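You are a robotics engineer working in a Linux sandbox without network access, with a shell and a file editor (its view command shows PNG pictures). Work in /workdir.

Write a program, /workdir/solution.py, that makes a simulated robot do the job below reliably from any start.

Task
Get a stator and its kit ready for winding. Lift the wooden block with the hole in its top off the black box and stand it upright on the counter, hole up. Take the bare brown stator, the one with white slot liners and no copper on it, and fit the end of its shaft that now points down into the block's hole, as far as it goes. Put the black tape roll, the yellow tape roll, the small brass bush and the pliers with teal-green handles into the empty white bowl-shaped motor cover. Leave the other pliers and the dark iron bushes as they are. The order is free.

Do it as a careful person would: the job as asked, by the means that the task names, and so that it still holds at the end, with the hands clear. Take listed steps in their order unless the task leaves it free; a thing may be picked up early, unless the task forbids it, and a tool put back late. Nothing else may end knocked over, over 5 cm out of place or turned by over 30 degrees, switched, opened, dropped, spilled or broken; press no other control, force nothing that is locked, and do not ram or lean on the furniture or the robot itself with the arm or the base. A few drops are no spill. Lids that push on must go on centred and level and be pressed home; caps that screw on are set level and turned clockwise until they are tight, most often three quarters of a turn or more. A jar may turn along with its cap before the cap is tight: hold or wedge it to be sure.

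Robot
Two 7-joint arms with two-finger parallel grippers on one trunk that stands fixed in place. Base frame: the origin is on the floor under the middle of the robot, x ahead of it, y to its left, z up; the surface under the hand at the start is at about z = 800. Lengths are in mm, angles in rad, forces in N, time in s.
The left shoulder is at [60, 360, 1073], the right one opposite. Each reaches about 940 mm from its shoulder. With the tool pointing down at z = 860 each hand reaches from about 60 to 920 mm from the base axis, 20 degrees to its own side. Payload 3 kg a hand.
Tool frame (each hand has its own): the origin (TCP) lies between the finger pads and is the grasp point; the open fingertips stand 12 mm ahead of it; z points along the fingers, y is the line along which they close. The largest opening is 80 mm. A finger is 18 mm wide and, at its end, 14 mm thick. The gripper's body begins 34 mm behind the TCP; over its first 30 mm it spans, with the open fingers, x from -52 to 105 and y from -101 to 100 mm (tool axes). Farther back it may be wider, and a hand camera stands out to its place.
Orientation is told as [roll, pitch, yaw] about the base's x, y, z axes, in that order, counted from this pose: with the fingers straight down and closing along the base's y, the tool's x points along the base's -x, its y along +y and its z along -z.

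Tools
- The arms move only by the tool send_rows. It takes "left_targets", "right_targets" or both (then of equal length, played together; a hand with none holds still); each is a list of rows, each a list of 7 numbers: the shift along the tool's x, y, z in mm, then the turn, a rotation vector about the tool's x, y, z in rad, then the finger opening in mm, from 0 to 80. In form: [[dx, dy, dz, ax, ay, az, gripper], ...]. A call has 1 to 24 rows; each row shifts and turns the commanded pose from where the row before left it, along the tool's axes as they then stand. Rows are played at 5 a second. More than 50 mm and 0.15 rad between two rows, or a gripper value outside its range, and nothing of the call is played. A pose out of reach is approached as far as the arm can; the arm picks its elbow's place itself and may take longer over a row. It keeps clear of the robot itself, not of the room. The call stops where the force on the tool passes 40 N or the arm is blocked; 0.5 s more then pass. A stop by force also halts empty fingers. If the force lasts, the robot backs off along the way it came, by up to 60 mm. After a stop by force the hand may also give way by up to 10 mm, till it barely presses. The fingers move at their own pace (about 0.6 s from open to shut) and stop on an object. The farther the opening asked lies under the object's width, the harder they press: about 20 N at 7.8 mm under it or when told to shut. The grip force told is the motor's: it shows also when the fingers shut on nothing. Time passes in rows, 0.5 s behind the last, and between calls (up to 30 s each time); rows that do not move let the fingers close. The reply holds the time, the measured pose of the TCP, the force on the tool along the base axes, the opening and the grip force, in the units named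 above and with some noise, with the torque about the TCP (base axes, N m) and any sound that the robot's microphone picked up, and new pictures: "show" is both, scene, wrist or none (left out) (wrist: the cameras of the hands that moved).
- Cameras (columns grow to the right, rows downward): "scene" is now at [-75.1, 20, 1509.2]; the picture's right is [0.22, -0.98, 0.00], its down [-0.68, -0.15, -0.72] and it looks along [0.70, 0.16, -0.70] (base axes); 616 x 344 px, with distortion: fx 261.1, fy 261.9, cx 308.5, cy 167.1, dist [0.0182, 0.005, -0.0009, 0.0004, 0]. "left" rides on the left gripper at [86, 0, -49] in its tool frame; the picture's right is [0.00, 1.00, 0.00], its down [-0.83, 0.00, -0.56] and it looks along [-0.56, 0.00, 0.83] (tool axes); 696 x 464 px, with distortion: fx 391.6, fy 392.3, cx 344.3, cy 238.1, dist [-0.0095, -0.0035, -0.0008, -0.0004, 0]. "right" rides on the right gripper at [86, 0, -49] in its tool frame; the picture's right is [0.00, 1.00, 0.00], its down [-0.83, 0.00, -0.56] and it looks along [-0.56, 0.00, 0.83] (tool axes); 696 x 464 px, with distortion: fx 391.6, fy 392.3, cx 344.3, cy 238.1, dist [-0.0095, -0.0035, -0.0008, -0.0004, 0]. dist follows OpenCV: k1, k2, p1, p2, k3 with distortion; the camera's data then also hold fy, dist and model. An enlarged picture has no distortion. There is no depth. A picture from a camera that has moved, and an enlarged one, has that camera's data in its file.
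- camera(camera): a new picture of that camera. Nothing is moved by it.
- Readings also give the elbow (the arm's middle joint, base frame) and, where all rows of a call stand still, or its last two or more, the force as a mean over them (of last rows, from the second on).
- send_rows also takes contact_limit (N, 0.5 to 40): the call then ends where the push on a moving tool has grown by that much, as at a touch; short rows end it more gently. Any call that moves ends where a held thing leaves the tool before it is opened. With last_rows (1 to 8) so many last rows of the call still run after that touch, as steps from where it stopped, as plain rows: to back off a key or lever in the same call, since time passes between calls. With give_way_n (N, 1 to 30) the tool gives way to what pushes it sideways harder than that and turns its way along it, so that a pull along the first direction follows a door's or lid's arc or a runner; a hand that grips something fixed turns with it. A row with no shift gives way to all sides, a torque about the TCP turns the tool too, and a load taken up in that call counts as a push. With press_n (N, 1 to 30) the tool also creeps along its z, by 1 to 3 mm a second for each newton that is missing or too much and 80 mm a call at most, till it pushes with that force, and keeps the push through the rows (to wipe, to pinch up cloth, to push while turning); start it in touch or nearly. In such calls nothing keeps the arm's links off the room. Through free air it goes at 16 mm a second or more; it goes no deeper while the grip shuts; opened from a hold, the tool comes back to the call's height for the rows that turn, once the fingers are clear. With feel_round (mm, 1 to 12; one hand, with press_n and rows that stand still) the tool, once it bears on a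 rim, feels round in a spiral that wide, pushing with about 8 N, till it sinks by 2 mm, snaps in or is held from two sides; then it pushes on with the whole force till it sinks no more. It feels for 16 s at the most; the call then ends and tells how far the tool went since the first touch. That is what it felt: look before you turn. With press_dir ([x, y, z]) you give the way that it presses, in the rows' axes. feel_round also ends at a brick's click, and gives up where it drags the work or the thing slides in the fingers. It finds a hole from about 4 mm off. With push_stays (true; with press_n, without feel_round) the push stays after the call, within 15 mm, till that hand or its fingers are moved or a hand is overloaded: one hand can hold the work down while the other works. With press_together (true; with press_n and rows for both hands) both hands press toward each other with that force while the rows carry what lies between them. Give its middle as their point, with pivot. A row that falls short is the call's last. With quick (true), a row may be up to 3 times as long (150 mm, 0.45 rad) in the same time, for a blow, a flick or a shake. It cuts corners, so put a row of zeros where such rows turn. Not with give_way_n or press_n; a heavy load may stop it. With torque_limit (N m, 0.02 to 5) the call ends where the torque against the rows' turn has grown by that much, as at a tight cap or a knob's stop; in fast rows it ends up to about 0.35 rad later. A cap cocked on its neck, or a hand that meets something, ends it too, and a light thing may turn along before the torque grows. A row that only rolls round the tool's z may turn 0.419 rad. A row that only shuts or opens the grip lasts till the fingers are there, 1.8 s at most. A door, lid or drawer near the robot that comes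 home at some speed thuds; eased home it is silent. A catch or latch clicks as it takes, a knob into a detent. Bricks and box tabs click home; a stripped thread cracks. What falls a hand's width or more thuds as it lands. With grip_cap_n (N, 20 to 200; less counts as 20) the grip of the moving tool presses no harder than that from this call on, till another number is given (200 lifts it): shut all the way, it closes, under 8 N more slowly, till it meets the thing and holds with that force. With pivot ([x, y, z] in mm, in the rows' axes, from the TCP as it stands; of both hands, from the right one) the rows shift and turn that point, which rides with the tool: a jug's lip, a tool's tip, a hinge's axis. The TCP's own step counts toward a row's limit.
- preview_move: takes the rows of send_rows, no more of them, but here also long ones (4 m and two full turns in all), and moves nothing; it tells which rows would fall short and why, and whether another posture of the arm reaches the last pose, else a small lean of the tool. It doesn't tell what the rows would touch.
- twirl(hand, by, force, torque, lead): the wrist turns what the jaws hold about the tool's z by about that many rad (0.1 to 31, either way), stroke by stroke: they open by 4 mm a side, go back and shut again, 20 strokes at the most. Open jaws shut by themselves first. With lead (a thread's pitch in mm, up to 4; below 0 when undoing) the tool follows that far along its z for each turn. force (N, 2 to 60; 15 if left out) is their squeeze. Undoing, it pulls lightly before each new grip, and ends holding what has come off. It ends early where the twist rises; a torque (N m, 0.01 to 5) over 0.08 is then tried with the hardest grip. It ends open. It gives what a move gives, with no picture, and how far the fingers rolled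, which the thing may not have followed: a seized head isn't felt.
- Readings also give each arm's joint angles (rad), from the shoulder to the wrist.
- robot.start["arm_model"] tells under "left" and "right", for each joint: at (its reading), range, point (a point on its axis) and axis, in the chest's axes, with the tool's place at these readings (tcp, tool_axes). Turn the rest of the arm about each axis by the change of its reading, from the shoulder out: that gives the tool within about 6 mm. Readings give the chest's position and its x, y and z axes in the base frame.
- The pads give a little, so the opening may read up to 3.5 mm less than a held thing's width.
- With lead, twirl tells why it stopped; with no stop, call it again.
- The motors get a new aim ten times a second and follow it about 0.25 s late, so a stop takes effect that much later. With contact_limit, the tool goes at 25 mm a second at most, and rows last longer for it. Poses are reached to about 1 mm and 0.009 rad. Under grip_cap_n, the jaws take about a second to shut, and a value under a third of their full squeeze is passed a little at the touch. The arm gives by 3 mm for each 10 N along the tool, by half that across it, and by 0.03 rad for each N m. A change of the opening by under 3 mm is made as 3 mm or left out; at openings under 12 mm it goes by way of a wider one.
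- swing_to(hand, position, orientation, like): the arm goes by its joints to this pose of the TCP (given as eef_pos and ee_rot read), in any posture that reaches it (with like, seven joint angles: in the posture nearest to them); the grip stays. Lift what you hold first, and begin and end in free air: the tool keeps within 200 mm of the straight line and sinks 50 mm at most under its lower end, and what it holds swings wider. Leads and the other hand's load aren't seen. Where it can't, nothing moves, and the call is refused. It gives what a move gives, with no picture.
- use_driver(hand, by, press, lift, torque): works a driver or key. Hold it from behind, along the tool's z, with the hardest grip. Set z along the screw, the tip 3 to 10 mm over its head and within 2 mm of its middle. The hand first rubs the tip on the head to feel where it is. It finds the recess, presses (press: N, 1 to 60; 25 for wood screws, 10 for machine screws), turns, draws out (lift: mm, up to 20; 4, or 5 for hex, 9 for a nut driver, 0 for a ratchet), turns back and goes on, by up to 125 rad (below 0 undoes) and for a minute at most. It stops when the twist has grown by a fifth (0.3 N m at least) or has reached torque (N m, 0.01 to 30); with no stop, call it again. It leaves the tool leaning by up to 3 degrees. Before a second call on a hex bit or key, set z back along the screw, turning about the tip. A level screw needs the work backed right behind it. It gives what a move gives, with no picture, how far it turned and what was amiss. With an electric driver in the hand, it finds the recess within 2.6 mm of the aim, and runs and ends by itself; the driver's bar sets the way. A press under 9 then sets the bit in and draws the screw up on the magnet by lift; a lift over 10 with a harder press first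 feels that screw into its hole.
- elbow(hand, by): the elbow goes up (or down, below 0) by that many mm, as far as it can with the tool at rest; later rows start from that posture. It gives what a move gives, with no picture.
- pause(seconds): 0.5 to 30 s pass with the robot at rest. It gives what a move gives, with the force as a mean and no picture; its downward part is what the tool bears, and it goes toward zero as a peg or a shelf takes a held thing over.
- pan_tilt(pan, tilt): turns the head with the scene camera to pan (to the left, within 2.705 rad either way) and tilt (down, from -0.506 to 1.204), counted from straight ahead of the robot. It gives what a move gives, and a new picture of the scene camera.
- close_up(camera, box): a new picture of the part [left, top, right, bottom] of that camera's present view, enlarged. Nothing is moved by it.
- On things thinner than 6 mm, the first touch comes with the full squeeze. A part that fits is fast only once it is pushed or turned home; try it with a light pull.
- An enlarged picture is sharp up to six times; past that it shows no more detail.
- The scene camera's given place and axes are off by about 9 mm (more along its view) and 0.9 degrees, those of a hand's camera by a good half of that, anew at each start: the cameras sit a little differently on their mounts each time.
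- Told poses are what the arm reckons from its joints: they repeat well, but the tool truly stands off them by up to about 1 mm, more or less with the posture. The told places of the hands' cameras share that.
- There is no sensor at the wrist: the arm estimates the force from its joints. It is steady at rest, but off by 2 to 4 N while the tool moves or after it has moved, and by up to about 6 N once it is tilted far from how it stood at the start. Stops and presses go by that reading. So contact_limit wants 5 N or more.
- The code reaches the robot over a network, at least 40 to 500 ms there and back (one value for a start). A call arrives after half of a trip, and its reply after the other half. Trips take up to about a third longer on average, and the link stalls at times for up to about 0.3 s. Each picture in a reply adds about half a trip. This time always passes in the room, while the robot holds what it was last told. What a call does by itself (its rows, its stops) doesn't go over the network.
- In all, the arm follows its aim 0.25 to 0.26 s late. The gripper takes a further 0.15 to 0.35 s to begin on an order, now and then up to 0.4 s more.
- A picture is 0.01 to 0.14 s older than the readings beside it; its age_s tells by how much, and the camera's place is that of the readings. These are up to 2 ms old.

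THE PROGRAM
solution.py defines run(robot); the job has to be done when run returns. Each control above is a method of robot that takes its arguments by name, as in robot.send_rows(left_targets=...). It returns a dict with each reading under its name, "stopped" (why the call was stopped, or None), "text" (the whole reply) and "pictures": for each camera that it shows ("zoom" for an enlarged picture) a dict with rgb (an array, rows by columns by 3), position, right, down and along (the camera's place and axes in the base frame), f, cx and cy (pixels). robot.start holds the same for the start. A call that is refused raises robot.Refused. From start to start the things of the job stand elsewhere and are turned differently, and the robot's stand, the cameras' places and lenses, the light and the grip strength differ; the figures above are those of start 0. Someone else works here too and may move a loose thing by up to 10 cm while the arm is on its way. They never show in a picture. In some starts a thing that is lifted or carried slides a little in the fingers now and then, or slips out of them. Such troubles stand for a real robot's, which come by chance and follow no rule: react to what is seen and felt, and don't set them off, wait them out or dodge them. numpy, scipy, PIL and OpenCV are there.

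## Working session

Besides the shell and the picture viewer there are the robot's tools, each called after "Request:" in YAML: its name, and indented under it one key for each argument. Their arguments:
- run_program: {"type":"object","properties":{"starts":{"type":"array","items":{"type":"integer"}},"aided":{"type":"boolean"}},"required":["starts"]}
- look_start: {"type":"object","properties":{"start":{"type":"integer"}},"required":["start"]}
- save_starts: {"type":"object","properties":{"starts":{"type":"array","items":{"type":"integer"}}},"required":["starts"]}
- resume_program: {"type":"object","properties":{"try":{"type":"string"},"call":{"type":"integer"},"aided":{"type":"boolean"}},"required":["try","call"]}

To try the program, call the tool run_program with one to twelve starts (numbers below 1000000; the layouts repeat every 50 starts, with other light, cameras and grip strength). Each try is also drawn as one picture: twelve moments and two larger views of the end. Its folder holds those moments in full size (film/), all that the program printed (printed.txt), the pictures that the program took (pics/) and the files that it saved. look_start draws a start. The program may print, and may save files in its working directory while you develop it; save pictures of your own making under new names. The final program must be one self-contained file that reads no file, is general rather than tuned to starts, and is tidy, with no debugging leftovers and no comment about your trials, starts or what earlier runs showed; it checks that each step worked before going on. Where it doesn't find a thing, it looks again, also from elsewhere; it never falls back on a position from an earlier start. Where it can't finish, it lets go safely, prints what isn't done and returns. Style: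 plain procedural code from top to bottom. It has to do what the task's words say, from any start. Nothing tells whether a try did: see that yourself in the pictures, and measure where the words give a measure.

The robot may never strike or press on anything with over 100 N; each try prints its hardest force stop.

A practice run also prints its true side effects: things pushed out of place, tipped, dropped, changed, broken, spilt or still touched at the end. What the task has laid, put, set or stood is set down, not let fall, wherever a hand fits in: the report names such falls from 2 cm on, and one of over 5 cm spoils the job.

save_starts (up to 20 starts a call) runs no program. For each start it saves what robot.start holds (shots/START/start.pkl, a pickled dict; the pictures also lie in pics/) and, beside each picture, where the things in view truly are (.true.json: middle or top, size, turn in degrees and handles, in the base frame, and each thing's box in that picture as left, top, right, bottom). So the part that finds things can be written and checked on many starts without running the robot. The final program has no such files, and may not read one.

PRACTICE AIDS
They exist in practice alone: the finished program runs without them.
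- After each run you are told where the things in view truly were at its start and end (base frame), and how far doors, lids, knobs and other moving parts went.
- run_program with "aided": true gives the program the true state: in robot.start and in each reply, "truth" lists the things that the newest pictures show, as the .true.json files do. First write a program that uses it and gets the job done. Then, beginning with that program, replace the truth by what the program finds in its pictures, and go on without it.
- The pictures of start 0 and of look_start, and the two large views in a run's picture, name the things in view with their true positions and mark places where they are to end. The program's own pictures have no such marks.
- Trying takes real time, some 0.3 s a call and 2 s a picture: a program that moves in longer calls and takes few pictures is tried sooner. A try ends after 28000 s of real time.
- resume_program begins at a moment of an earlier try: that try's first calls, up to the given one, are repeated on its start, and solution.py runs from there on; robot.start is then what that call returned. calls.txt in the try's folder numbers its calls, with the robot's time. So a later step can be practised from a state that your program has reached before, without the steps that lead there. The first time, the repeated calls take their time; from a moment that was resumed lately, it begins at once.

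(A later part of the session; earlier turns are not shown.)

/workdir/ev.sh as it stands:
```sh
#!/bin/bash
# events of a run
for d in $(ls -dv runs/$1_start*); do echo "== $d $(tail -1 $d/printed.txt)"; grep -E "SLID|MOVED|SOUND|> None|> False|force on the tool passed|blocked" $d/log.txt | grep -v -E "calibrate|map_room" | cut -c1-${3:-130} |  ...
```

Request:
run_program:
  starts: [1,3,7,8,21,23]
  aided: true

```text
start 1: the program ran to its end; ended at 361 s after 173 calls; force stops 0; side effects: none; picture: runs/012_start1/film.png
truly, at the start (base frame, mm): wooden stator stand middle [660.0, -230.0, 905.0], turned -90.0 degrees; bare stator middle [442.0, 90.0, 866.0], turned -82.0 degrees; stator stand hole top [660.0, -230.0, 924.0], turned -90.0 degrees; insulating tape roll middle [557.0, 331.0, 809.0], turned -90.0 degrees; spare cover top [690.0, 70.0, 807.0], turned -90.0 degrees; yellow tape roll middle [540.0, 210.0, 809.0], turned -90.0 degrees; brass shaft bush middle [584.0, 101.0, 807.0], turned 174.0 degrees; teal nose pliers middle [500.0, 365.0, 808.0], turned -5.0 degrees; black ballast box middle [660.0, -230.0, 827.0], turned -90.0 degrees; brown fan motor shaft middle [849.0, -135.0, 895.0], turned to 0.0 degrees (shut 0.0, open 360.0); bottle cap middle [497.0, 647.0, 1093.0], turned -30.0 degrees; yellow screwdriver middle [485.0, 273.0, 812.0], turned 85.0 degrees; spare motor cover middle [690.0, 70.0, 833.0], turned -90.0 degrees; gold fan motor shaft middle [685.0, 302.0, 879.0], turned to 0.0 degrees (shut 0.0, open 360.0); teal nose pliers handle middle [483.0, 388.0, 816.0], turned to 1.0 degrees (shut 0.0, open 34.0); brown fan motor middle [849.0, -135.0, 842.0], turned -90.0 degrees
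truly, at the end (base frame, mm): wooden stator stand middle [518.0, -136.0, 850.0], turned -90.0 degrees; bare stator middle [518.0, -135.0, 931.0], turned 175.0 degrees; insulating tape roll middle [706.0, 86.0, 827.0], turned -118.0 degrees; yellow tape roll middle [659.0, 61.0, 824.0], turned 59.0 degrees; brass shaft bush middle [645.0, 73.0, 834.0], turned -153.0 degrees; teal nose pliers middle [668.0, 72.0, 850.0], turned -55.0 degrees; bottle cap middle [497.0, 647.0, 1093.0], turned -30.0 degrees; water bottle middle [497.0, 647.0, 949.0], turned -30.0 degrees; slate fan motor shaft middle [668.0, 505.0, 920.0], turned to 0.0 degrees (shut 0.0, open 360.0); pink combination pliers middle [478.0, 506.0, 807.0], turned -19.0 degrees; red nose pliers handle middle [488.0, 417.0, 805.0], turned to 22.0 degrees (shut 0.0, open 34.0); red nose pliers middle [505.0, 382.0, 805.0], turned 15.0 degrees
truly, parts that move: brown fan motor shaft turns from 0 (shut) to 360 (open) degrees: 0 at the start, 0 to 0 on the way, 0 at the end; gold fan motor shaft turns from 0 (shut) to 360 (open) degrees: 0 at the start, 0 to 0 on the way, 0 at the end; teal nose pliers handle turns from 0 (shut) to 34 (open) degrees: 1 at the start, -0 to 1 on the way, -0 at the end; slate fan motor shaft turns from 0 (shut) to 360 (open) degrees: 0 at the start, 0 to 0 on the way, 0 at the end; red nose pliers handle turns from 0 (shut) to 34 (open) degrees: 2 at the start, 2 to 22 on the way, 22 at the end; capacitor drawer slides from 0 (shut) to 300 (open) mm: 0 at the start, 0 to 0 on the way, 0 at the end; bearing drawer slides from 0 (shut) to 300 (open) mm: 0 at the start, 0 to 0 on the way, 0 at the end; tool drawer slides from 0 (shut) to 300 (open) mm: 0 at the start, 0 to 0 on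 the way, 0 at the end
All done.

start 3: the program ran to its end; ended at 458 s after 239 calls; force stops 4, the hardest at 40 N; side effects: none; picture: runs/012_start3/film.png
truly, at the start (base frame, mm): wooden stator stand middle [560.0, -230.0, 905.0], turned -90.0 degrees; bare stator middle [342.0, 90.0, 866.0], turned -82.0 degrees; stator stand hole top [560.0, -230.0, 924.0], turned -90.0 degrees; insulating tape roll middle [457.0, 331.0, 809.0], turned -90.0 degrees; spare cover top [590.0, 70.0, 807.0], turned -90.0 degrees; yellow tape roll middle [474.0, 102.0, 809.0], turned 79.0 degrees; brass shaft bush middle [502.0, -95.0, 807.0], turned 39.0 degrees; teal nose pliers middle [400.0, 365.0, 808.0], turned -5.0 degrees; gold fan motor shaft middle [585.0, 302.0, 879.0], turned to 0.0 degrees (shut 0.0, open 360.0); black ballast box middle [560.0, -230.0, 827.0], turned -90.0 degrees; brown fan motor shaft middle [749.0, -135.0, 895.0], turned to 0.0 degrees (shut 0.0, open 360.0); slate fan motor shaft middle [568.0, 505.0, 920.0], turned to 0.0 degrees (shut 0.0, open 360.0); bottle cap middle [397.0, 647.0, 1093.0], turned -30.0 degrees; gold fan motor middle [585.0, 302.0, 833.0], turned -70.0 degrees; brown fan motor middle [749.0, -135.0, 842.0], turned -90.0 degrees; teal nose pliers handle middle [383.0, 388.0, 816.0], turned to 1.0 degrees (shut 0.0, open 34.0)
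truly, at the end (base frame, mm): wooden stator stand middle [403.0, -227.0, 850.0], turned -90.0 degrees; bare stator middle [402.0, -228.0, 931.0], turned -179.0 degrees; stator stand hole top [403.0, -227.0, 869.0], turned -90.0 degrees; insulating tape roll middle [607.0, 78.0, 827.0], turned -128.0 degrees; spare cover top [588.0, 64.0, 807.0], turned -86.0 degrees; yellow tape roll middle [571.0, 37.0, 823.0], turned -36.0 degrees; brass shaft bush middle [555.0, 84.0, 820.0], turned 85.0 degrees; teal nose pliers middle [571.0, 71.0, 851.0], turned -64.0 degrees; slate fan motor shaft middle [568.0, 505.0, 920.0], turned to 0.0 degrees (shut 0.0, open 360.0); gold fan motor shaft middle [585.0, 302.0, 879.0], turned to 0.0 degrees (shut 0.0, open 360.0)
truly, parts that move: gold fan motor shaft turns from 0 (shut) to 360 (open) degrees: 0 at the start, 0 to 0 on the way, 0 at the end; brown fan motor shaft turns from 0 (shut) to 360 (open) degrees: 0 at the start, 0 to 0 on the way, 0 at the end; slate fan motor shaft turns from 0 (shut) to 360 (open) degrees: 0 at the start, 0 to 0 on the way, 0 at the end; teal nose pliers handle turns from 0 (shut) to 34 (open) degrees: 1 at the start, -0 to 6.5 on the way, -0 at the end; red nose pliers handle turns from 0 (shut) to 34 (open) degrees: 2 at the start, 2 to 19.7 on the way, 19.7 at the end; capacitor drawer slides from 0 (shut) to 300 (open) mm: 0 at the start, 0 to 0 on the way, 0 at the end; bearing drawer slides from 0 (shut) to 300 (open) mm: 0 at the start, 0 to 0 on the way, 0 at the end; tool drawer slides from 0 (shut) to 300 (open) mm: 0 at the start, 0 to 0 on the way, 0 at the end
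The pliers slipped out of the fingers.
The pliers slipped out of the fingers.
All done.

start 7: the program ran to its end; ended at 447 s after 257 calls; force stops 1, the hardest at 40 N; side effects: pliers red was pushed out of place; picture: runs/012_start7/film.png
truly, at the start (base frame, mm): wooden stator stand middle [610.0, -230.0, 905.0], turned -90.0 degrees; bare stator middle [392.0, 90.0, 866.0], turned -82.0 degrees; stator stand hole top [610.0, -230.0, 924.0], turned -90.0 degrees; insulating tape roll middle [507.0, 331.0, 809.0], turned -90.0 degrees; spare cover top [640.0, 70.0, 807.0], turned -90.0 degrees; yellow tape roll middle [490.0, 210.0, 809.0], turned -90.0 degrees; brass shaft bush middle [530.0, 83.0, 807.0], turned 33.0 degrees; teal nose pliers middle [450.0, 365.0, 808.0], turned -5.0 degrees; gold fan motor shaft middle [635.0, 302.0, 879.0], turned to 0.0 degrees (shut 0.0, open 360.0); slate fan motor shaft middle [618.0, 505.0, 920.0], turned to 0.0 degrees (shut 0.0, open 360.0); gold fan motor middle [635.0, 302.0, 833.0], turned -70.0 degrees; black ballast box middle [610.0, -230.0, 827.0], turned -90.0 degrees; bottle cap middle [447.0, 647.0, 1093.0], turned -30.0 degrees; wound stator middle [802.0, 342.0, 879.0], turned -80.0 degrees; wound stator middle [806.0, 151.0, 879.0], turned -80.0 degrees; brown fan motor shaft middle [799.0, -135.0, 895.0], turned to 0.0 degrees (shut 0.0, open 360.0)
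truly, at the end (base frame, mm): wooden stator stand middle [452.0, -227.0, 850.0], turned -90.0 degrees; bare stator middle [453.0, -227.0, 931.0], turned -148.0 degrees; insulating tape roll middle [661.0, 75.0, 825.0], turned -124.0 degrees; spare cover top [640.0, 70.0, 807.0], turned -90.0 degrees; yellow tape roll middle [615.0, 51.0, 822.0], turned -120.0 degrees; brass shaft bush middle [629.0, 105.0, 822.0], turned 111.0 degrees; teal nose pliers middle [469.0, 337.0, 807.0], turned 0.0 degrees; water bottle middle [447.0, 647.0, 949.0], turned -30.0 degrees; slate fan motor shaft middle [618.0, 505.0, 920.0], turned to 0.0 degrees (shut 0.0, open 360.0); teal nose pliers handle middle [450.0, 357.0, 815.0], turned to 0.0 degrees (shut 0.0, open 34.0); red nose pliers handle middle [438.0, 411.0, 805.0], turned to 28.0 degrees (shut 0.0, open 34.0); pink combination pliers middle [428.0, 506.0, 807.0], turned -19.0 degrees; red nose pliers middle [457.0, 373.0, 805.0], turned 21.0 degrees; pink combination pliers handle middle [417.0, 539.0, 807.0], turned to 5.0 degrees (shut 0.0, open 34.0); gold fan motor shaft middle [635.0, 302.0, 879.0], turned to -0.0 degrees (shut 0.0, open 360.0)
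truly, parts that move: gold fan motor shaft turns from 0 (shut) to 360 (open) degrees: 0 at the start, 0 to 0 on the way, -0 at the end; slate fan motor shaft turns from 0 (shut) to 360 (open) degrees: 0 at the start, 0 to 0 on the way, 0 at the end; brown fan motor shaft turns from 0 (shut) to 360 (open) degrees: 0 at the start, 0 to 0 on the way, 0 at the end; teal nose pliers handle turns from 0 (shut) to 34 (open) degrees: 1 at the start, -0 to 1 on the way, 0 at the end; red nose pliers handle turns from 0 (shut) to 34 (open) degrees: 2 at the start, 2 to 29.8 on the way, 28 at the end; pink combination pliers handle turns from 0 (shut) to 34 (open) degrees: 5 at the start, 5 to 5 on the way, 5 at the end; capacitor drawer slides from 0 (shut) to 300 (open) mm: 0 at the start, 0 to 0 on the way, 0 at the end; bearing drawer slides from 0 (shut) to 300 (open) mm: 0 at the start, 0 to 0 on the way, 0 at the end
The pliers slipped out of the fingers.
The pliers slipped out of the fingers.
The pliers slipped out of the fingers.
The pliers slipped out of the fingers.
The pliers slipped out of the fingers.
The pliers slipped out of the fingers.
Not done: pliers

start 8: the program ran to its end; ended at 347 s after 175 calls; force stops 0; side effects: none; picture: runs/012_start8/film.png
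truly, at the start (base frame, mm): wooden stator stand middle [810.0, -230.0, 905.0], turned -90.0 degrees; bare stator middle [592.0, 90.0, 866.0], turned -82.0 degrees; stator stand hole top [810.0, -230.0, 924.0], turned -90.0 degrees; insulating tape roll middle [707.0, 331.0, 809.0], turned -90.0 degrees; spare cover top [840.0, 70.0, 807.0], turned -90.0 degrees; yellow tape roll middle [690.0, 210.0, 809.0], turned -90.0 degrees; brass shaft bush middle [636.0, -68.0, 807.0], turned 81.0 degrees; teal nose pliers middle [650.0, 365.0, 808.0], turned -5.0 degrees; yellow screwdriver middle [635.0, 273.0, 812.0], turned 85.0 degrees; teal nose pliers handle middle [633.0, 388.0, 816.0], turned to 1.0 degrees (shut 0.0, open 34.0); red nose pliers middle [655.0, 395.0, 805.0], turned -15.0 degrees; gold fan motor shaft middle [835.0, 302.0, 879.0], turned to 0.0 degrees (shut 0.0, open 360.0); red nose pliers handle middle [646.0, 419.0, 805.0], turned to 2.0 degrees (shut 0.0, open 34.0); bottle cap middle [647.0, 647.0, 1093.0], turned -30.0 degrees; gold fan motor middle [835.0, 302.0, 833.0], turned -70.0 degrees; pink combination pliers middle [628.0, 506.0, 807.0], turned -19.0 degrees
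truly, at the end (base frame, mm): wooden stator stand middle [631.0, -135.0, 850.0], turned 180.0 degrees; bare stator middle [632.0, -135.0, 931.0], turned -120.0 degrees; stator stand hole top [631.0, -135.0, 869.0], turned 180.0 degrees; insulating tape roll middle [835.0, 90.0, 825.0], turned -22.0 degrees; spare cover top [834.0, 68.0, 807.0], turned -97.0 degrees; yellow tape roll middle [815.0, 43.0, 823.0], turned -139.0 degrees; brass shaft bush middle [796.0, 67.0, 820.0], turned -131.0 degrees; teal nose pliers middle [852.0, 65.0, 853.0], turned 127.0 degrees; bottle cap middle [647.0, 647.0, 1093.0], turned -30.0 degrees
truly, parts that move: teal nose pliers handle turns from 0 (shut) to 34 (open) degrees: 1 at the start, -0 to 1 on the way, -0 at the end; gold fan motor shaft turns from 0 (shut) to 360 (open) degrees: 0 at the start, 0 to 0 on the way, -0 at the end; red nose pliers handle turns from 0 (shut) to 34 (open) degrees: 2 at the start, 2 to 18.6 on the way, 18.6 at the end; brown fan motor shaft turns from 0 (shut) to 360 (open) degrees: 0 at the start, 0 to 0 on the way, 0 at the end; slate fan motor shaft turns from 0 (shut) to 360 (open) degrees: 0 at the start, 0 to 0 on the way, 0 at the end; capacitor drawer slides from 0 (shut) to 300 (open) mm: 0 at the start, 0 to 0 on the way, 0 at the end; bearing drawer slides from 0 (shut) to 300 (open) mm: 0 at the start, 0 to 0 on the way, 0 at the end; tool drawer slides from 0 (shut) to 300 (open) mm: 0 at the start, 0 to 0 on the way, 0 at the end
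The bush slipped out of the fingers.
All done.

start 21: the program ran to its end; ended at 298 s after 165 calls; force stops 0; side effects: none; picture: runs/012_start21/film.png
truly, at the start (base frame, mm): wooden stator stand middle [610.0, -230.0, 905.0], turned -90.0 degrees; bare stator middle [392.0, 91.0, 866.0], turned -82.0 degrees; stator stand hole top [610.0, -230.0, 924.0], turned -90.0 degrees; insulating tape roll middle [507.0, 331.0, 809.0], turned -90.0 degrees; spare cover top [640.0, 70.0, 807.0], turned -90.0 degrees; yellow tape roll middle [335.0, 376.0, 809.0], turned -88.0 degrees; brass shaft bush middle [535.0, -85.0, 807.0], turned 124.0 degrees; teal nose pliers middle [450.0, 365.0, 808.0], turned -5.0 degrees; black ballast box middle [610.0, -230.0, 827.0], turned -90.0 degrees; brown fan motor shaft middle [799.0, -135.0, 895.0], turned to 0.0 degrees (shut 0.0, open 360.0); bottle cap middle [447.0, 647.0, 1093.0], turned -30.0 degrees; gold fan motor shaft middle [635.0, 302.0, 879.0], turned to 0.0 degrees (shut 0.0, open 360.0); slate fan motor shaft middle [618.0, 505.0, 920.0], turned to 0.0 degrees (shut 0.0, open 360.0); spare motor cover middle [640.0, 70.0, 833.0], turned -90.0 degrees; brown fan motor middle [799.0, -135.0, 842.0], turned -90.0 degrees; gold fan motor middle [635.0, 302.0, 833.0], turned -70.0 degrees
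truly, at the end (base frame, mm): wooden stator stand middle [425.0, -225.0, 850.0], turned -106.0 degrees; bare stator middle [426.0, -225.0, 931.0], turned -152.0 degrees; stator stand hole top [425.0, -225.0, 869.0], turned -106.0 degrees; insulating tape roll middle [625.0, 86.0, 827.0], turned -16.0 degrees; spare cover top [640.0, 65.0, 807.0], turned -88.0 degrees; yellow tape roll middle [639.0, 33.0, 823.0], turned -133.0 degrees; brass shaft bush middle [605.0, 45.0, 822.0], turned 63.0 degrees; teal nose pliers middle [634.0, 48.0, 850.0], turned 26.0 degrees; bottle cap middle [447.0, 647.0, 1093.0], turned -30.0 degrees; water bottle middle [447.0, 647.0, 949.0], turned -30.0 degrees; slate fan motor shaft middle [618.0, 505.0, 920.0], turned to 0.0 degrees (shut 0.0, open 360.0); red nose pliers handle middle [441.0, 415.0, 805.0], turned to 18.8 degrees (shut 0.0, open 34.0); pink combination pliers middle [428.0, 506.0, 807.0], turned -19.0 degrees; red nose pliers middle [459.0, 384.0, 805.0], turned 15.0 degrees; pink combination pliers handle middle [417.0, 539.0, 807.0], turned to 5.0 degrees (shut 0.0, open 34.0); gold fan motor shaft middle [635.0, 302.0, 879.0], turned to 0.0 degrees (shut 0.0, open 360.0)
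truly, parts that move: brown fan motor shaft turns from 0 (shut) to 360 (open) degrees: 0 at the start, 0 to 0 on the way, 0 at the end; gold fan motor shaft turns from 0 (shut) to 360 (open) degrees: 0 at the start, 0 to 0 on the way, 0 at the end; slate fan motor shaft turns from 0 (shut) to 360 (open) degrees: 0 at the start, 0 to 0 on the way, 0 at the end; teal nose pliers handle turns from 0 (shut) to 34 (open) degrees: 1 at the start, -0 to 1 on the way, 0.1 at the end; red nose pliers handle turns from 0 (shut) to 34 (open) degrees: 2 at the start, 2 to 18.8 on the way, 18.8 at the end; pink combination pliers handle turns from 0 (shut) to 34 (open) degrees: 5 at the start, 5 to 5 on the way, 5 at the end; bearing drawer slides from 0 (shut) to 300 (open) mm: 0 at the start, 0 to 0 on the way, 0 at the end; capacitor drawer slides from 0 (shut) to 300 (open) mm: 0 at the start, 0 to 0 on the way, 0 at the end
The block slipped out of the fingers.
All done.

start 23: the program ran to its end; ended at 341 s after 168 calls; force stops 0; side effects: none; picture: runs/012_start23/film.png
truly, at the start (base frame, mm): wooden stator stand middle [560.0, -230.0, 905.0], turned -90.0 degrees; bare stator middle [342.0, 90.0, 866.0], turned -82.0 degrees; stator stand hole top [560.0, -230.0, 924.0], turned -90.0 degrees; insulating tape roll middle [457.0, 331.0, 809.0], turned -90.0 degrees; spare cover top [590.0, 70.0, 807.0], turned -90.0 degrees; yellow tape roll middle [465.0, 43.0, 809.0], turned -163.0 degrees; brass shaft bush middle [460.0, 120.0, 807.0], turned -90.0 degrees; teal nose pliers middle [400.0, 365.0, 808.0], turned -5.0 degrees; gold fan motor shaft middle [585.0, 302.0, 879.0], turned to 0.0 degrees (shut 0.0, open 360.0); slate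 fan motor shaft middle [568.0, 505.0, 920.0], turned to 0.0 degrees (shut 0.0, open 360.0); black ballast box middle [560.0, -230.0, 827.0], turned -90.0 degrees; gold fan motor middle [585.0, 302.0, 833.0], turned -70.0 degrees; brown fan motor shaft middle [749.0, -135.0, 895.0], turned to 0.0 degrees (shut 0.0, open 360.0); teal nose pliers handle middle [383.0, 388.0, 816.0], turned to 1.0 degrees (shut 0.0, open 34.0); red nose pliers middle [405.0, 395.0, 805.0], turned -15.0 degrees; yellow screwdriver middle [385.0, 273.0, 812.0], turned 85.0 degrees
truly, at the end (base frame, mm): wooden stator stand middle [403.0, -225.0, 850.0], turned -90.0 degrees; bare stator middle [405.0, -224.0, 931.0], turned -160.0 degrees; stator stand hole top [403.0, -225.0, 869.0], turned -90.0 degrees; insulating tape roll middle [608.0, 82.0, 827.0], turned -108.0 degrees; spare cover top [589.0, 70.0, 807.0], turned -90.0 degrees; yellow tape roll middle [564.0, 51.0, 822.0], turned -120.0 degrees; brass shaft bush middle [564.0, 92.0, 820.0], turned -90.0 degrees; teal nose pliers middle [570.0, 69.0, 853.0], turned -45.0 degrees; bottle cap middle [397.0, 647.0, 1093.0], turned -30.0 degrees; slate fan motor shaft middle [568.0, 505.0, 920.0], turned to 0.0 degrees (shut 0.0, open 360.0); water bottle middle [397.0, 647.0, 949.0], turned -30.0 degrees; gold fan motor shaft middle [585.0, 302.0, 879.0], turned to 0.0 degrees (shut 0.0, open 360.0); red nose pliers handle middle [391.0, 415.0, 805.0], turned to 18.7 degrees (shut 0.0, open 34.0); red nose pliers middle [408.0, 384.0, 805.0], turned 15.0 degrees; pink combination pliers middle [378.0, 506.0, 807.0], turned -19.0 degrees; pink combination pliers handle middle [367.0, 539.0, 807.0], turned to 5.0 degrees (shut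 0.0, open 34.0)
truly, parts that move: gold fan motor shaft turns from 0 (shut) to 360 (open) degrees: 0 at the start, 0 to 0 on the way, 0 at the end; slate fan motor shaft turns from 0 (shut) to 360 (open) degrees: 0 at the start, 0 to 0 on the way, 0 at the end; brown fan motor shaft turns from 0 (shut) to 360 (open) degrees: 0 at the start, 0 to 0 on the way, 0 at the end; teal nose pliers handle turns from 0 (shut) to 34 (open) degrees: 1 at the start, -0 to 1 on the way, -0 at the end; red nose pliers handle turns from 0 (shut) to 34 (open) degrees: 2 at the start, 2 to 18.7 on the way, 18.7 at the end; capacitor drawer slides from 0 (shut) to 300 (open) mm: 0 at the start, 0 to 0 on the way, 0 at the end; tool drawer slides from 0 (shut) to 300 (open) mm: 0 at the start, 0 to 0 on the way, 0 at the end; bearing drawer slides from 0 (shut) to 300 (open) mm: 0 at the start, 0 to 0 on the way, 0 at the end
All done.
```

```bash
cd /workdir; ./ev.sh 012
```

```text
== runs/012_start1 All done.
96 find [[view16],cover] -> None TRUE [690.0, 70.0, 807.0] -90.0 None
162 find [[view24],bush] -> None TRUE [584.0, 101.0, 807.0] 174.0 0
162 find_again [view24,bush] -> None TRUE [584.0, 101.0, 807.0] 174.0 0
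165 take [bush] -> None 
165 put_away [bush] -> False 
189 find [[view29],bush] -> None TRUE [584.0, 101.0, 807.0] 174.0 0
189 find_again [view29,bush] -> None TRUE [584.0, 101.0, 807.0] 174.0 0
204   MOVED yellow tape roll [664.0,57.0,823.0] [660.0,57.0,823.0] 55.0 23 
307   MOVED teal nose pliers [500.0,365.0,808.0] [497.0,330.0,809.0] -6.0 19 
307   MOVED red nose pliers [505.0,395.0,805.0] [505.0,383.0,805.0] 14.0 0 
325   MOVED insulating tape roll [706.0,82.0,825.0] [706.0,86.0,827.0] -118.0 2 
325   SLID teal nose pliers [-50.8,-7.9,5.1] [-50.2,-8.4,2.61] -51.0 29 [667.0,80.0,855.0]
== runs/012_start3 All done.
104   MOVED spare motor cover [590.0,70.0,833.0] [589.0,66.0,833.0] -88.0 0 
259   MOVED teal nose pliers [400.0,365.0,808.0] [397.0,331.0,809.0] -5.0 23 
259   MOVED red nose pliers [405.0,395.0,805.0] [407.0,384.0,805.0] 14.0 0 
267   SOUND ['heard: thud']
267   SLID teal nose pliers [-48.0,-9.5,5.4] [-46.9,6.1,136.6] -18.0 164 [463.0,256.0,814.0]
267 travel [right,[[565.8,83.0,923.0],rpy[0.00,0.00,-0.70]]] -> False [416.6,262.3,950.8] F[-1.80,-1.60,2.00] gap 33.8
267 find [[view36],cover] -> None TRUE [588.0, 64.0, 807.0] -87.0 None
272   SLID teal nose pliers [-46.9,6.1,136.6] [253.9,66.1,240.6] -18.0 164 [463.0,256.0,814.0]
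276 put_away [pliers] -> False 
306   MOVED teal nose pliers [463.0,256.0,814.0] [463.0,252.0,815.0] -16.0 159 
309   SOUND ['heard: thud']
309   SLID teal nose pliers [-50.9,8.5,0.30] [-37.5,-20.0,100.0] -14.0 0 [464.0,204.0,807.0]
== runs/012_start7 Not done: pliers
139 find [[view23],bush] -> None TRUE [530.0, 83.0, 807.0] 33.0 0
139 find_again [view23,bush] -> None TRUE [530.0, 83.0, 807.0] 33.0 0
141 take [bush] -> None 
141 put_away [bush] -> False 
162 find [[view28],bush] -> None TRUE [530.0, 83.0, 807.0] 33.0 0
162 find_again [view28,bush] -> None TRUE [530.0, 83.0, 807.0] 33.0 0
179   MOVED insulating tape roll [658.0,80.0,825.0] [661.0,75.0,825.0] -124.0 12 
255   MOVED teal nose pliers [450.0,365.0,808.0] [448.0,331.0,811.0] -5.0 28 
255   MOVED red nose pliers [455.0,395.0,805.0] [456.0,384.0,805.0] 15.0 0 
257   MOVED teal nose pliers [448.0,331.0,811.0] [448.0,329.0,807.0] -4.0 15 
263   SLID teal nose pliers [-49.9,-8.7,5.3] [-59.3,-8.2,75.7] -14.0 25 [458.0,330.0,808.0]
263 travel [left,[[625.3,94.2,923.0],rpy[0.00,0.00,-1.05]]] -> False [399.2,343.0,883.4] F[0.30,1.50,0.20] gap 0.0
== runs/012_start8 All done.
47 plan_berth [left,pliers] -> None 
103   MOVED yellow tape roll [812.0,59.0,823.0] [808.0,60.0,823.0] -135.0 26 
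103   MOVED spare motor cover [840.0,70.0,833.0] [834.0,70.0,833.0] -96.0 0 
132   MOVED yellow tape roll [808.0,60.0,823.0] [804.0,59.0,825.0] -139.0 8 
135   MOVED yellow tape roll [804.0,59.0,825.0] [806.0,56.0,823.0] -126.0 23 
139   MOVED insulating tape roll [818.0,84.0,836.0] [816.0,88.0,833.0] -24.0 42 
158   SLID brass shaft bush [-1.19,-0.04,6.5] [5.2,-2.09,107.9] 99.0 0 [633.0,-64.0,807.0]
158 travel [left,[[796.8,85.0,923.0],rpy[0.00,0.00,0.35]]] -> False [635.8,-67.6,914.9] F[-0.30,0.40,0.40] gap 0.0
162 put_away [bush] -> False 
198   MOVED insulating tape roll [816.0,88.0,833.0] [837.0,90.0,825.0] -20.0 18 
198   MOVED yellow tape roll [806.0,56.0,823.0] [814.0,45.0,823.0] -137.0 22 
202   MOVED brass shaft bush [790.0,59.0,831.0] [797.0,67.0,820.0] -130.0 103 
== runs/012_start21 All done.
131   SLID insulating tape roll [0.16,22.6,6.1] [0.52,22.4,10.1] -9.0 1 [625.0,83.0,914.0]
137   MOVED yellow tape roll [634.0,36.0,823.0] [639.0,35.0,823.0] -133.0 22 
137   MOVED spare motor cover [640.0,70.0,833.0] [640.0,66.0,833.0] -87.0 0 
194   SLID wooden stator stand [-1.42,-35.2,41.4] [-5.4,-10.6,67.7] -106.0 0 [425.0,-225.0,850.0]
194 travel [right,[[414.3,-230.3,913.4],rpy[-0.00,0.00,1.56]]] -> False [414.4,-230.0,917.7] F[-0.10,1.00,-0.70] gap 0.0
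198 stand_block [] -> False 
252   MOVED teal nose pliers [450.0,365.0,808.0] [447.0,330.0,810.0] -5.0 19 
252   MOVED red nose pliers [455.0,395.0,805.0] [459.0,384.0,805.0] 15.0 0 
265   SLID teal nose pliers [-47.5,-9.4,5.8] [-47.3,-8.1,12.6] 30.0 26 [663.0,67.0,909.0]
269   MOVED insulating tape roll [625.0,83.0,826.0] [625.0,87.0,827.0] -16.0 0 
270   SLID teal nose pliers [-47.3,-8.1,12.6] [-47.7,-8.8,9.9] 29.0 37 [622.0,45.0,857.0]
== runs/012_start23 All done.
84   MOVED bare stator [342.0,90.0,866.0] [330.0,92.0,866.0] -77.0 31 
179 find_again [view25,stator] -> None TRUE [327.0, 94.0, 866.0] -76.0 31
180 take [stator] -> None 
180 seat_stator [] -> False 
284   MOVED teal nose pliers [400.0,365.0,808.0] [397.0,331.0,810.0] -6.0 20 
284   MOVED red nose pliers [405.0,395.0,805.0] [408.0,384.0,805.0] 15.0 0 
298   MOVED insulating tape roll [604.0,84.0,826.0] [608.0,83.0,827.0] -108.0 1 
298   SLID teal nose pliers [-49.3,-9.7,5.4] [-48.8,-10.4,0.62] -42.0 29 [566.0,77.0,857.0]
```

```bash
cd /workdir && wc -l src/*.py && cat build.sh && cat src/00_head.py src/10_motion.py
```

```text
   61 src/00_head.py
  141 src/10_motion.py
  124 src/20_camera.py
  256 src/30_find.py
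  104 src/40_room.py
  122 src/50_look.py
  380 src/60_job.py
 1188 total
#!/bin/bash
cd /workdir
python3 - "$1" <<'P'
import glob,sys
s='\n\n\n'.join(open(f).read().strip('\n') for f in sorted(glob.glob('src/*.py')))+'\n'
if sys.argv[1]!='final': s+=open('debug_tail.py').read()
open('solution.py','w').write(s); compile(s,'solution.py','exec')
P
"""Stand the block on the counter, seat the bare stator in it and put the kit into the white cover."""
import itertools

import cv2
import numpy as np
from scipy import ndimage
from scipy.optimize import least_squares, minimize
from scipy.spatial.transform import Rotation

COUNTER = 800.0
UP = np.array([0.0, 0.0, 1.0])
FINGERS_DOWN = np.diag([-1.0, 1.0, -1.0])
SIDE = {"left": 1, "right": -1}
OTHER = {"left": "right", "right": "left"}
SHOULDER = {hand: np.array([60.0, 360.0 * side, 1073.0]) for hand, side in SIDE.items()}
FINGERTIP = 12.0
CAMERA_PLACE = np.array([86.0, 0.0, -49.0])
CAMERA_SLANT = 0.595
PAD_CORNER = np.array([9.0, 49.0, 9.6])
WORK_AREA = ((200, -480), (1050, 760))
MAP_CELL, MAP_STEP, MAP_LEVELS = 2.5, 6.0, 32

BLOCK_HALF = np.array([80.0, 60.0, 50.0])
BOX_HEIGHT = 55.0
HOLE_RADIUS = 12.0
CORE_RADIUS, CORE_THICKNESS = 76.0, 20.5
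SHAFT_ABOVE, SHAFT_BELOW = 84.5, 60.5
STATOR_LEAN = 0.54
# One side of a slot liner: distance from the shaft, and half its width there.
LINERS, LINER = 14, ((35.1, 1.0), (38.2, 2.8), (42.4, 3.7), (46.5, 4.6), (50.6, 5.5), (53.2, 3.5))
# Rings: inner and outer radius of the top face, and its height over the counter.
RINGS = {"black tape": (16.5, 30.0, 18.0), "yellow tape": (11.7, 20.0, 18.0),
         "bush": (7.6, 13.0, 14.0), "cover": (61.0, 74.5, 63.0)}
# The middle line of a pliers' handle, from the widest place: x toward the nose, y across.
HANDLE_LINE = np.array([[-27, 19.2], [-12, 20.3], [0, 20.5], [10, 20.0], [20, 17.8], [32, 13.6], [43, 9.7]])
HANDLE_RADIUS, RIVET, NOSE = 5.8, 85.0, 125.0
PLIERS_ANGLES = ("yaw", "pitch", "roll", "spread")

KIT = ("yellow tape", "black tape", "bush", "pliers")
# How wide the fingers open to take each thing, and the least and most they read when they hold it.
GRIPS = {"yellow tape": (54, 36, 43), "black tape": (26, 10, 19), "bush": (46, 22, 34),
         "pliers": (62, 44, 56), "block": (58, 44, 54), "stator": (50, 12, 19)}
# Where each ring goes in the cover: its angle from the pliers' nose and its distance from the middle.
BERTHS = {"yellow tape": (-1.57, 24.0), "black tape": (1.57, 21.5), "bush": (-2.9, 31.0)}
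LEAST_SCORE = {"yellow tape": 0.2, "black tape": 0.2, "bush": 0.25, "cover": 0.18,
               "pliers": 0.45, "block": 0.22, "stator": 0.14}
# The views of a look round: hand, target (x from the counter's near edge, y), yaw and slant.
ROUND = (("right", 180, -120, -1.2, 0.45), ("right", 300, -200, 0.0, 0.25), ("right", 190, 90, 0.0, 0.05),
         ("right", 360, 30, 0.0, 0.55), ("right", 240, 100, 1.5, 0.5), ("right", 150, -60, 2.7, 0.4),
         ("left", 190, 400, 0.0, 0.1), ("left", 180, 380, 1.4, 0.45), ("left", 230, 170, 0.0, 0.05),
         ("left", 360, 270, 0.0, 0.55), ("left", 260, 150, -1.5, 0.5), ("left", 150, 260, -2.7, 0.4))

NOW = {}
OPENING = {}
MOUNT = {}
ROOM = {}
THINGS = {}
LAST_SEEN = {}
BLOCKED = []


# ---------------------------------------------------------------- moving the arms

def unit(vector):
    return np.asarray(vector, float) / np.linalg.norm(vector)


def heading(angle):
    return np.array([np.cos(angle), np.sin(angle), 0.0])


def bearing(vector):
    return float(np.arctan2(vector[1], vector[0]))


def wrapped(angle):
    return (angle + np.pi) % (2 * np.pi) - np.pi


def turn(rotation_vector):
    return Rotation.from_rotvec(rotation_vector).as_matrix()


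def at_height(point, z):
    return np.array([point[0], point[1], z], float)


def apart(a, b):
    return float(np.hypot(a[0] - b[0], a[1] - b[1]))


def attitude(yaw, pitch=0.0, roll=0.0):
    return Rotation.from_euler("xyz", [roll, pitch, yaw]).as_matrix()


def tool_axes(yaw, pitch=0.0, roll=0.0):
    return attitude(yaw, pitch, roll) @ FINGERS_DOWN


def lean_of(axis):
    """The rotation vector that takes the vertical to this axis."""
    hinge = np.cross(UP, axis)
    return hinge / max(np.linalg.norm(hinge), 1e-9) * np.arccos(np.clip(axis[2], -1, 1))


def tool_pose(hand):
    roll, pitch, yaw = NOW[hand + "_ee_rot"]
    return np.array(NOW[hand + "_eef_pos"], float), tool_axes(yaw, pitch, roll)


def note(reply):
    NOW.update(reply)
    return reply


def easy_yaw(hand, position):
    """The yaw at which the last joint stands in the middle of its range."""
    return bearing(position - SHOULDER[hand]) - SIDE[hand] * np.pi / 4


def coordinates(hand, position, axes):
    """A pose as x, y, z, lean about x, lean about y and a yaw within the last joint's range."""
    lean = lean_of(-axes[:, 2])
    middle = easy_yaw(hand, position)
    yaw = middle + wrapped(bearing(-(turn(-lean) @ axes)[:, 0]) - middle)
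    return np.array([*position, lean[0], lean[1], yaw])


def strain(hand, position, axes):
    """Near 0 for an easy pose, rising toward the arm's length and the last joint's ends, infinite past them."""
    flange = position - 207 * axes[:, 2]
    inward = SHOULDER[hand] - flange
    wrist = flange + 88 * unit(inward - (inward @ axes[:, 2]) * axes[:, 2])
    stretch = np.linalg.norm(wrist - SHOULDER[hand])
    twist = abs(coordinates(hand, position, axes)[5] - easy_yaw(hand, position))
    if not (228 < stretch < 710 and twist < 2.68):
        return np.inf
    return 2 * ramp(stretch, 620, 710) ** 2 + ramp(stretch, 280, 228) + 0.1 * twist + ramp(twist, 2.3, 2.68)


def poses_between(hand, start, goal, step, swing):
    begin = coordinates(hand, *start)
    way = coordinates(hand, *goal) - begin
    count = int(max(np.linalg.norm(way[:3]) / step, np.linalg.norm(way[3:]) / swing) + 0.999)
    return [(c[:3], turn([c[3], c[4], 0]) @ tool_axes(c[5])) for c in np.linspace(begin, begin + way, count + 1)[1:]]


def rows_through(hand, poses, step, swing):
    """Rows that take the tool from where it stands through the poses."""
    path = [tool_pose(hand)]
    for goal in poses:
        path += poses_between(hand, path[-1], goal, step, swing)
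    return [[float(v) for v in (*(axes.T @ (new_position - position)),
                                *Rotation.from_matrix(axes.T @ new_axes).as_rotvec(), OPENING[hand])]
            for (position, axes), (new_position, new_axes) in zip(path, path[1:])]


def move(robot, hand, poses, step=40.0, swing=0.13, **options):
    """Move through the poses; returns why the arm stopped early, or None."""
    rows = rows_through(hand, poses, step, swing)
    for first in range(0, len(rows), 24):
        reply = note(robot.send_rows(**{hand + "_targets": rows[first:first + 24]}, **options))
        if reply["stopped"]:
            return reply["stopped"]
    return None


def shifted(pose, by):
    return pose[0] + by, pose[1]


def short_of(hand, pose):
    position, axes = tool_pose(hand)
    return np.linalg.norm(position - pose[0]) + 30 * Rotation.from_matrix(axes.T @ pose[1]).magnitude()


def settle(robot, hand, pose):
    """Take out what a long move has left over; tells whether the tool is there."""
    for _ in range(3):
        if short_of(hand, pose) < 1.0 or short_of(hand, pose) > 25 or move(robot, hand, [pose]):
            break
    return short_of(hand, pose) < 3.0


def feel_to(robot, hand, pose, force):
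    """Go slowly to the pose or till a touch, which has to repeat to count; returns the way that is left."""
    for _ in range(4):
        before = tool_pose(hand)
        stop = move(robot, hand, [pose], step=10, contact_limit=force)
        if not stop or "left the tool" in stop or short_of(hand, before) < 2.5:
            break
    return np.linalg.norm(tool_pose(hand)[0] - pose[0])


def set_fingers(robot, hand, opening):
    OPENING[hand] = float(min(opening, 80))
    note(robot.send_rows(**{hand + "_targets": [[0, 0, 0, 0, 0, 0, OPENING[hand]]] * 3}))
    return NOW[hand + "_finger_gap"]


def holds(hand):
    return OPENING[hand] == 0 and NOW[hand + "_finger_gap"] > 4
```

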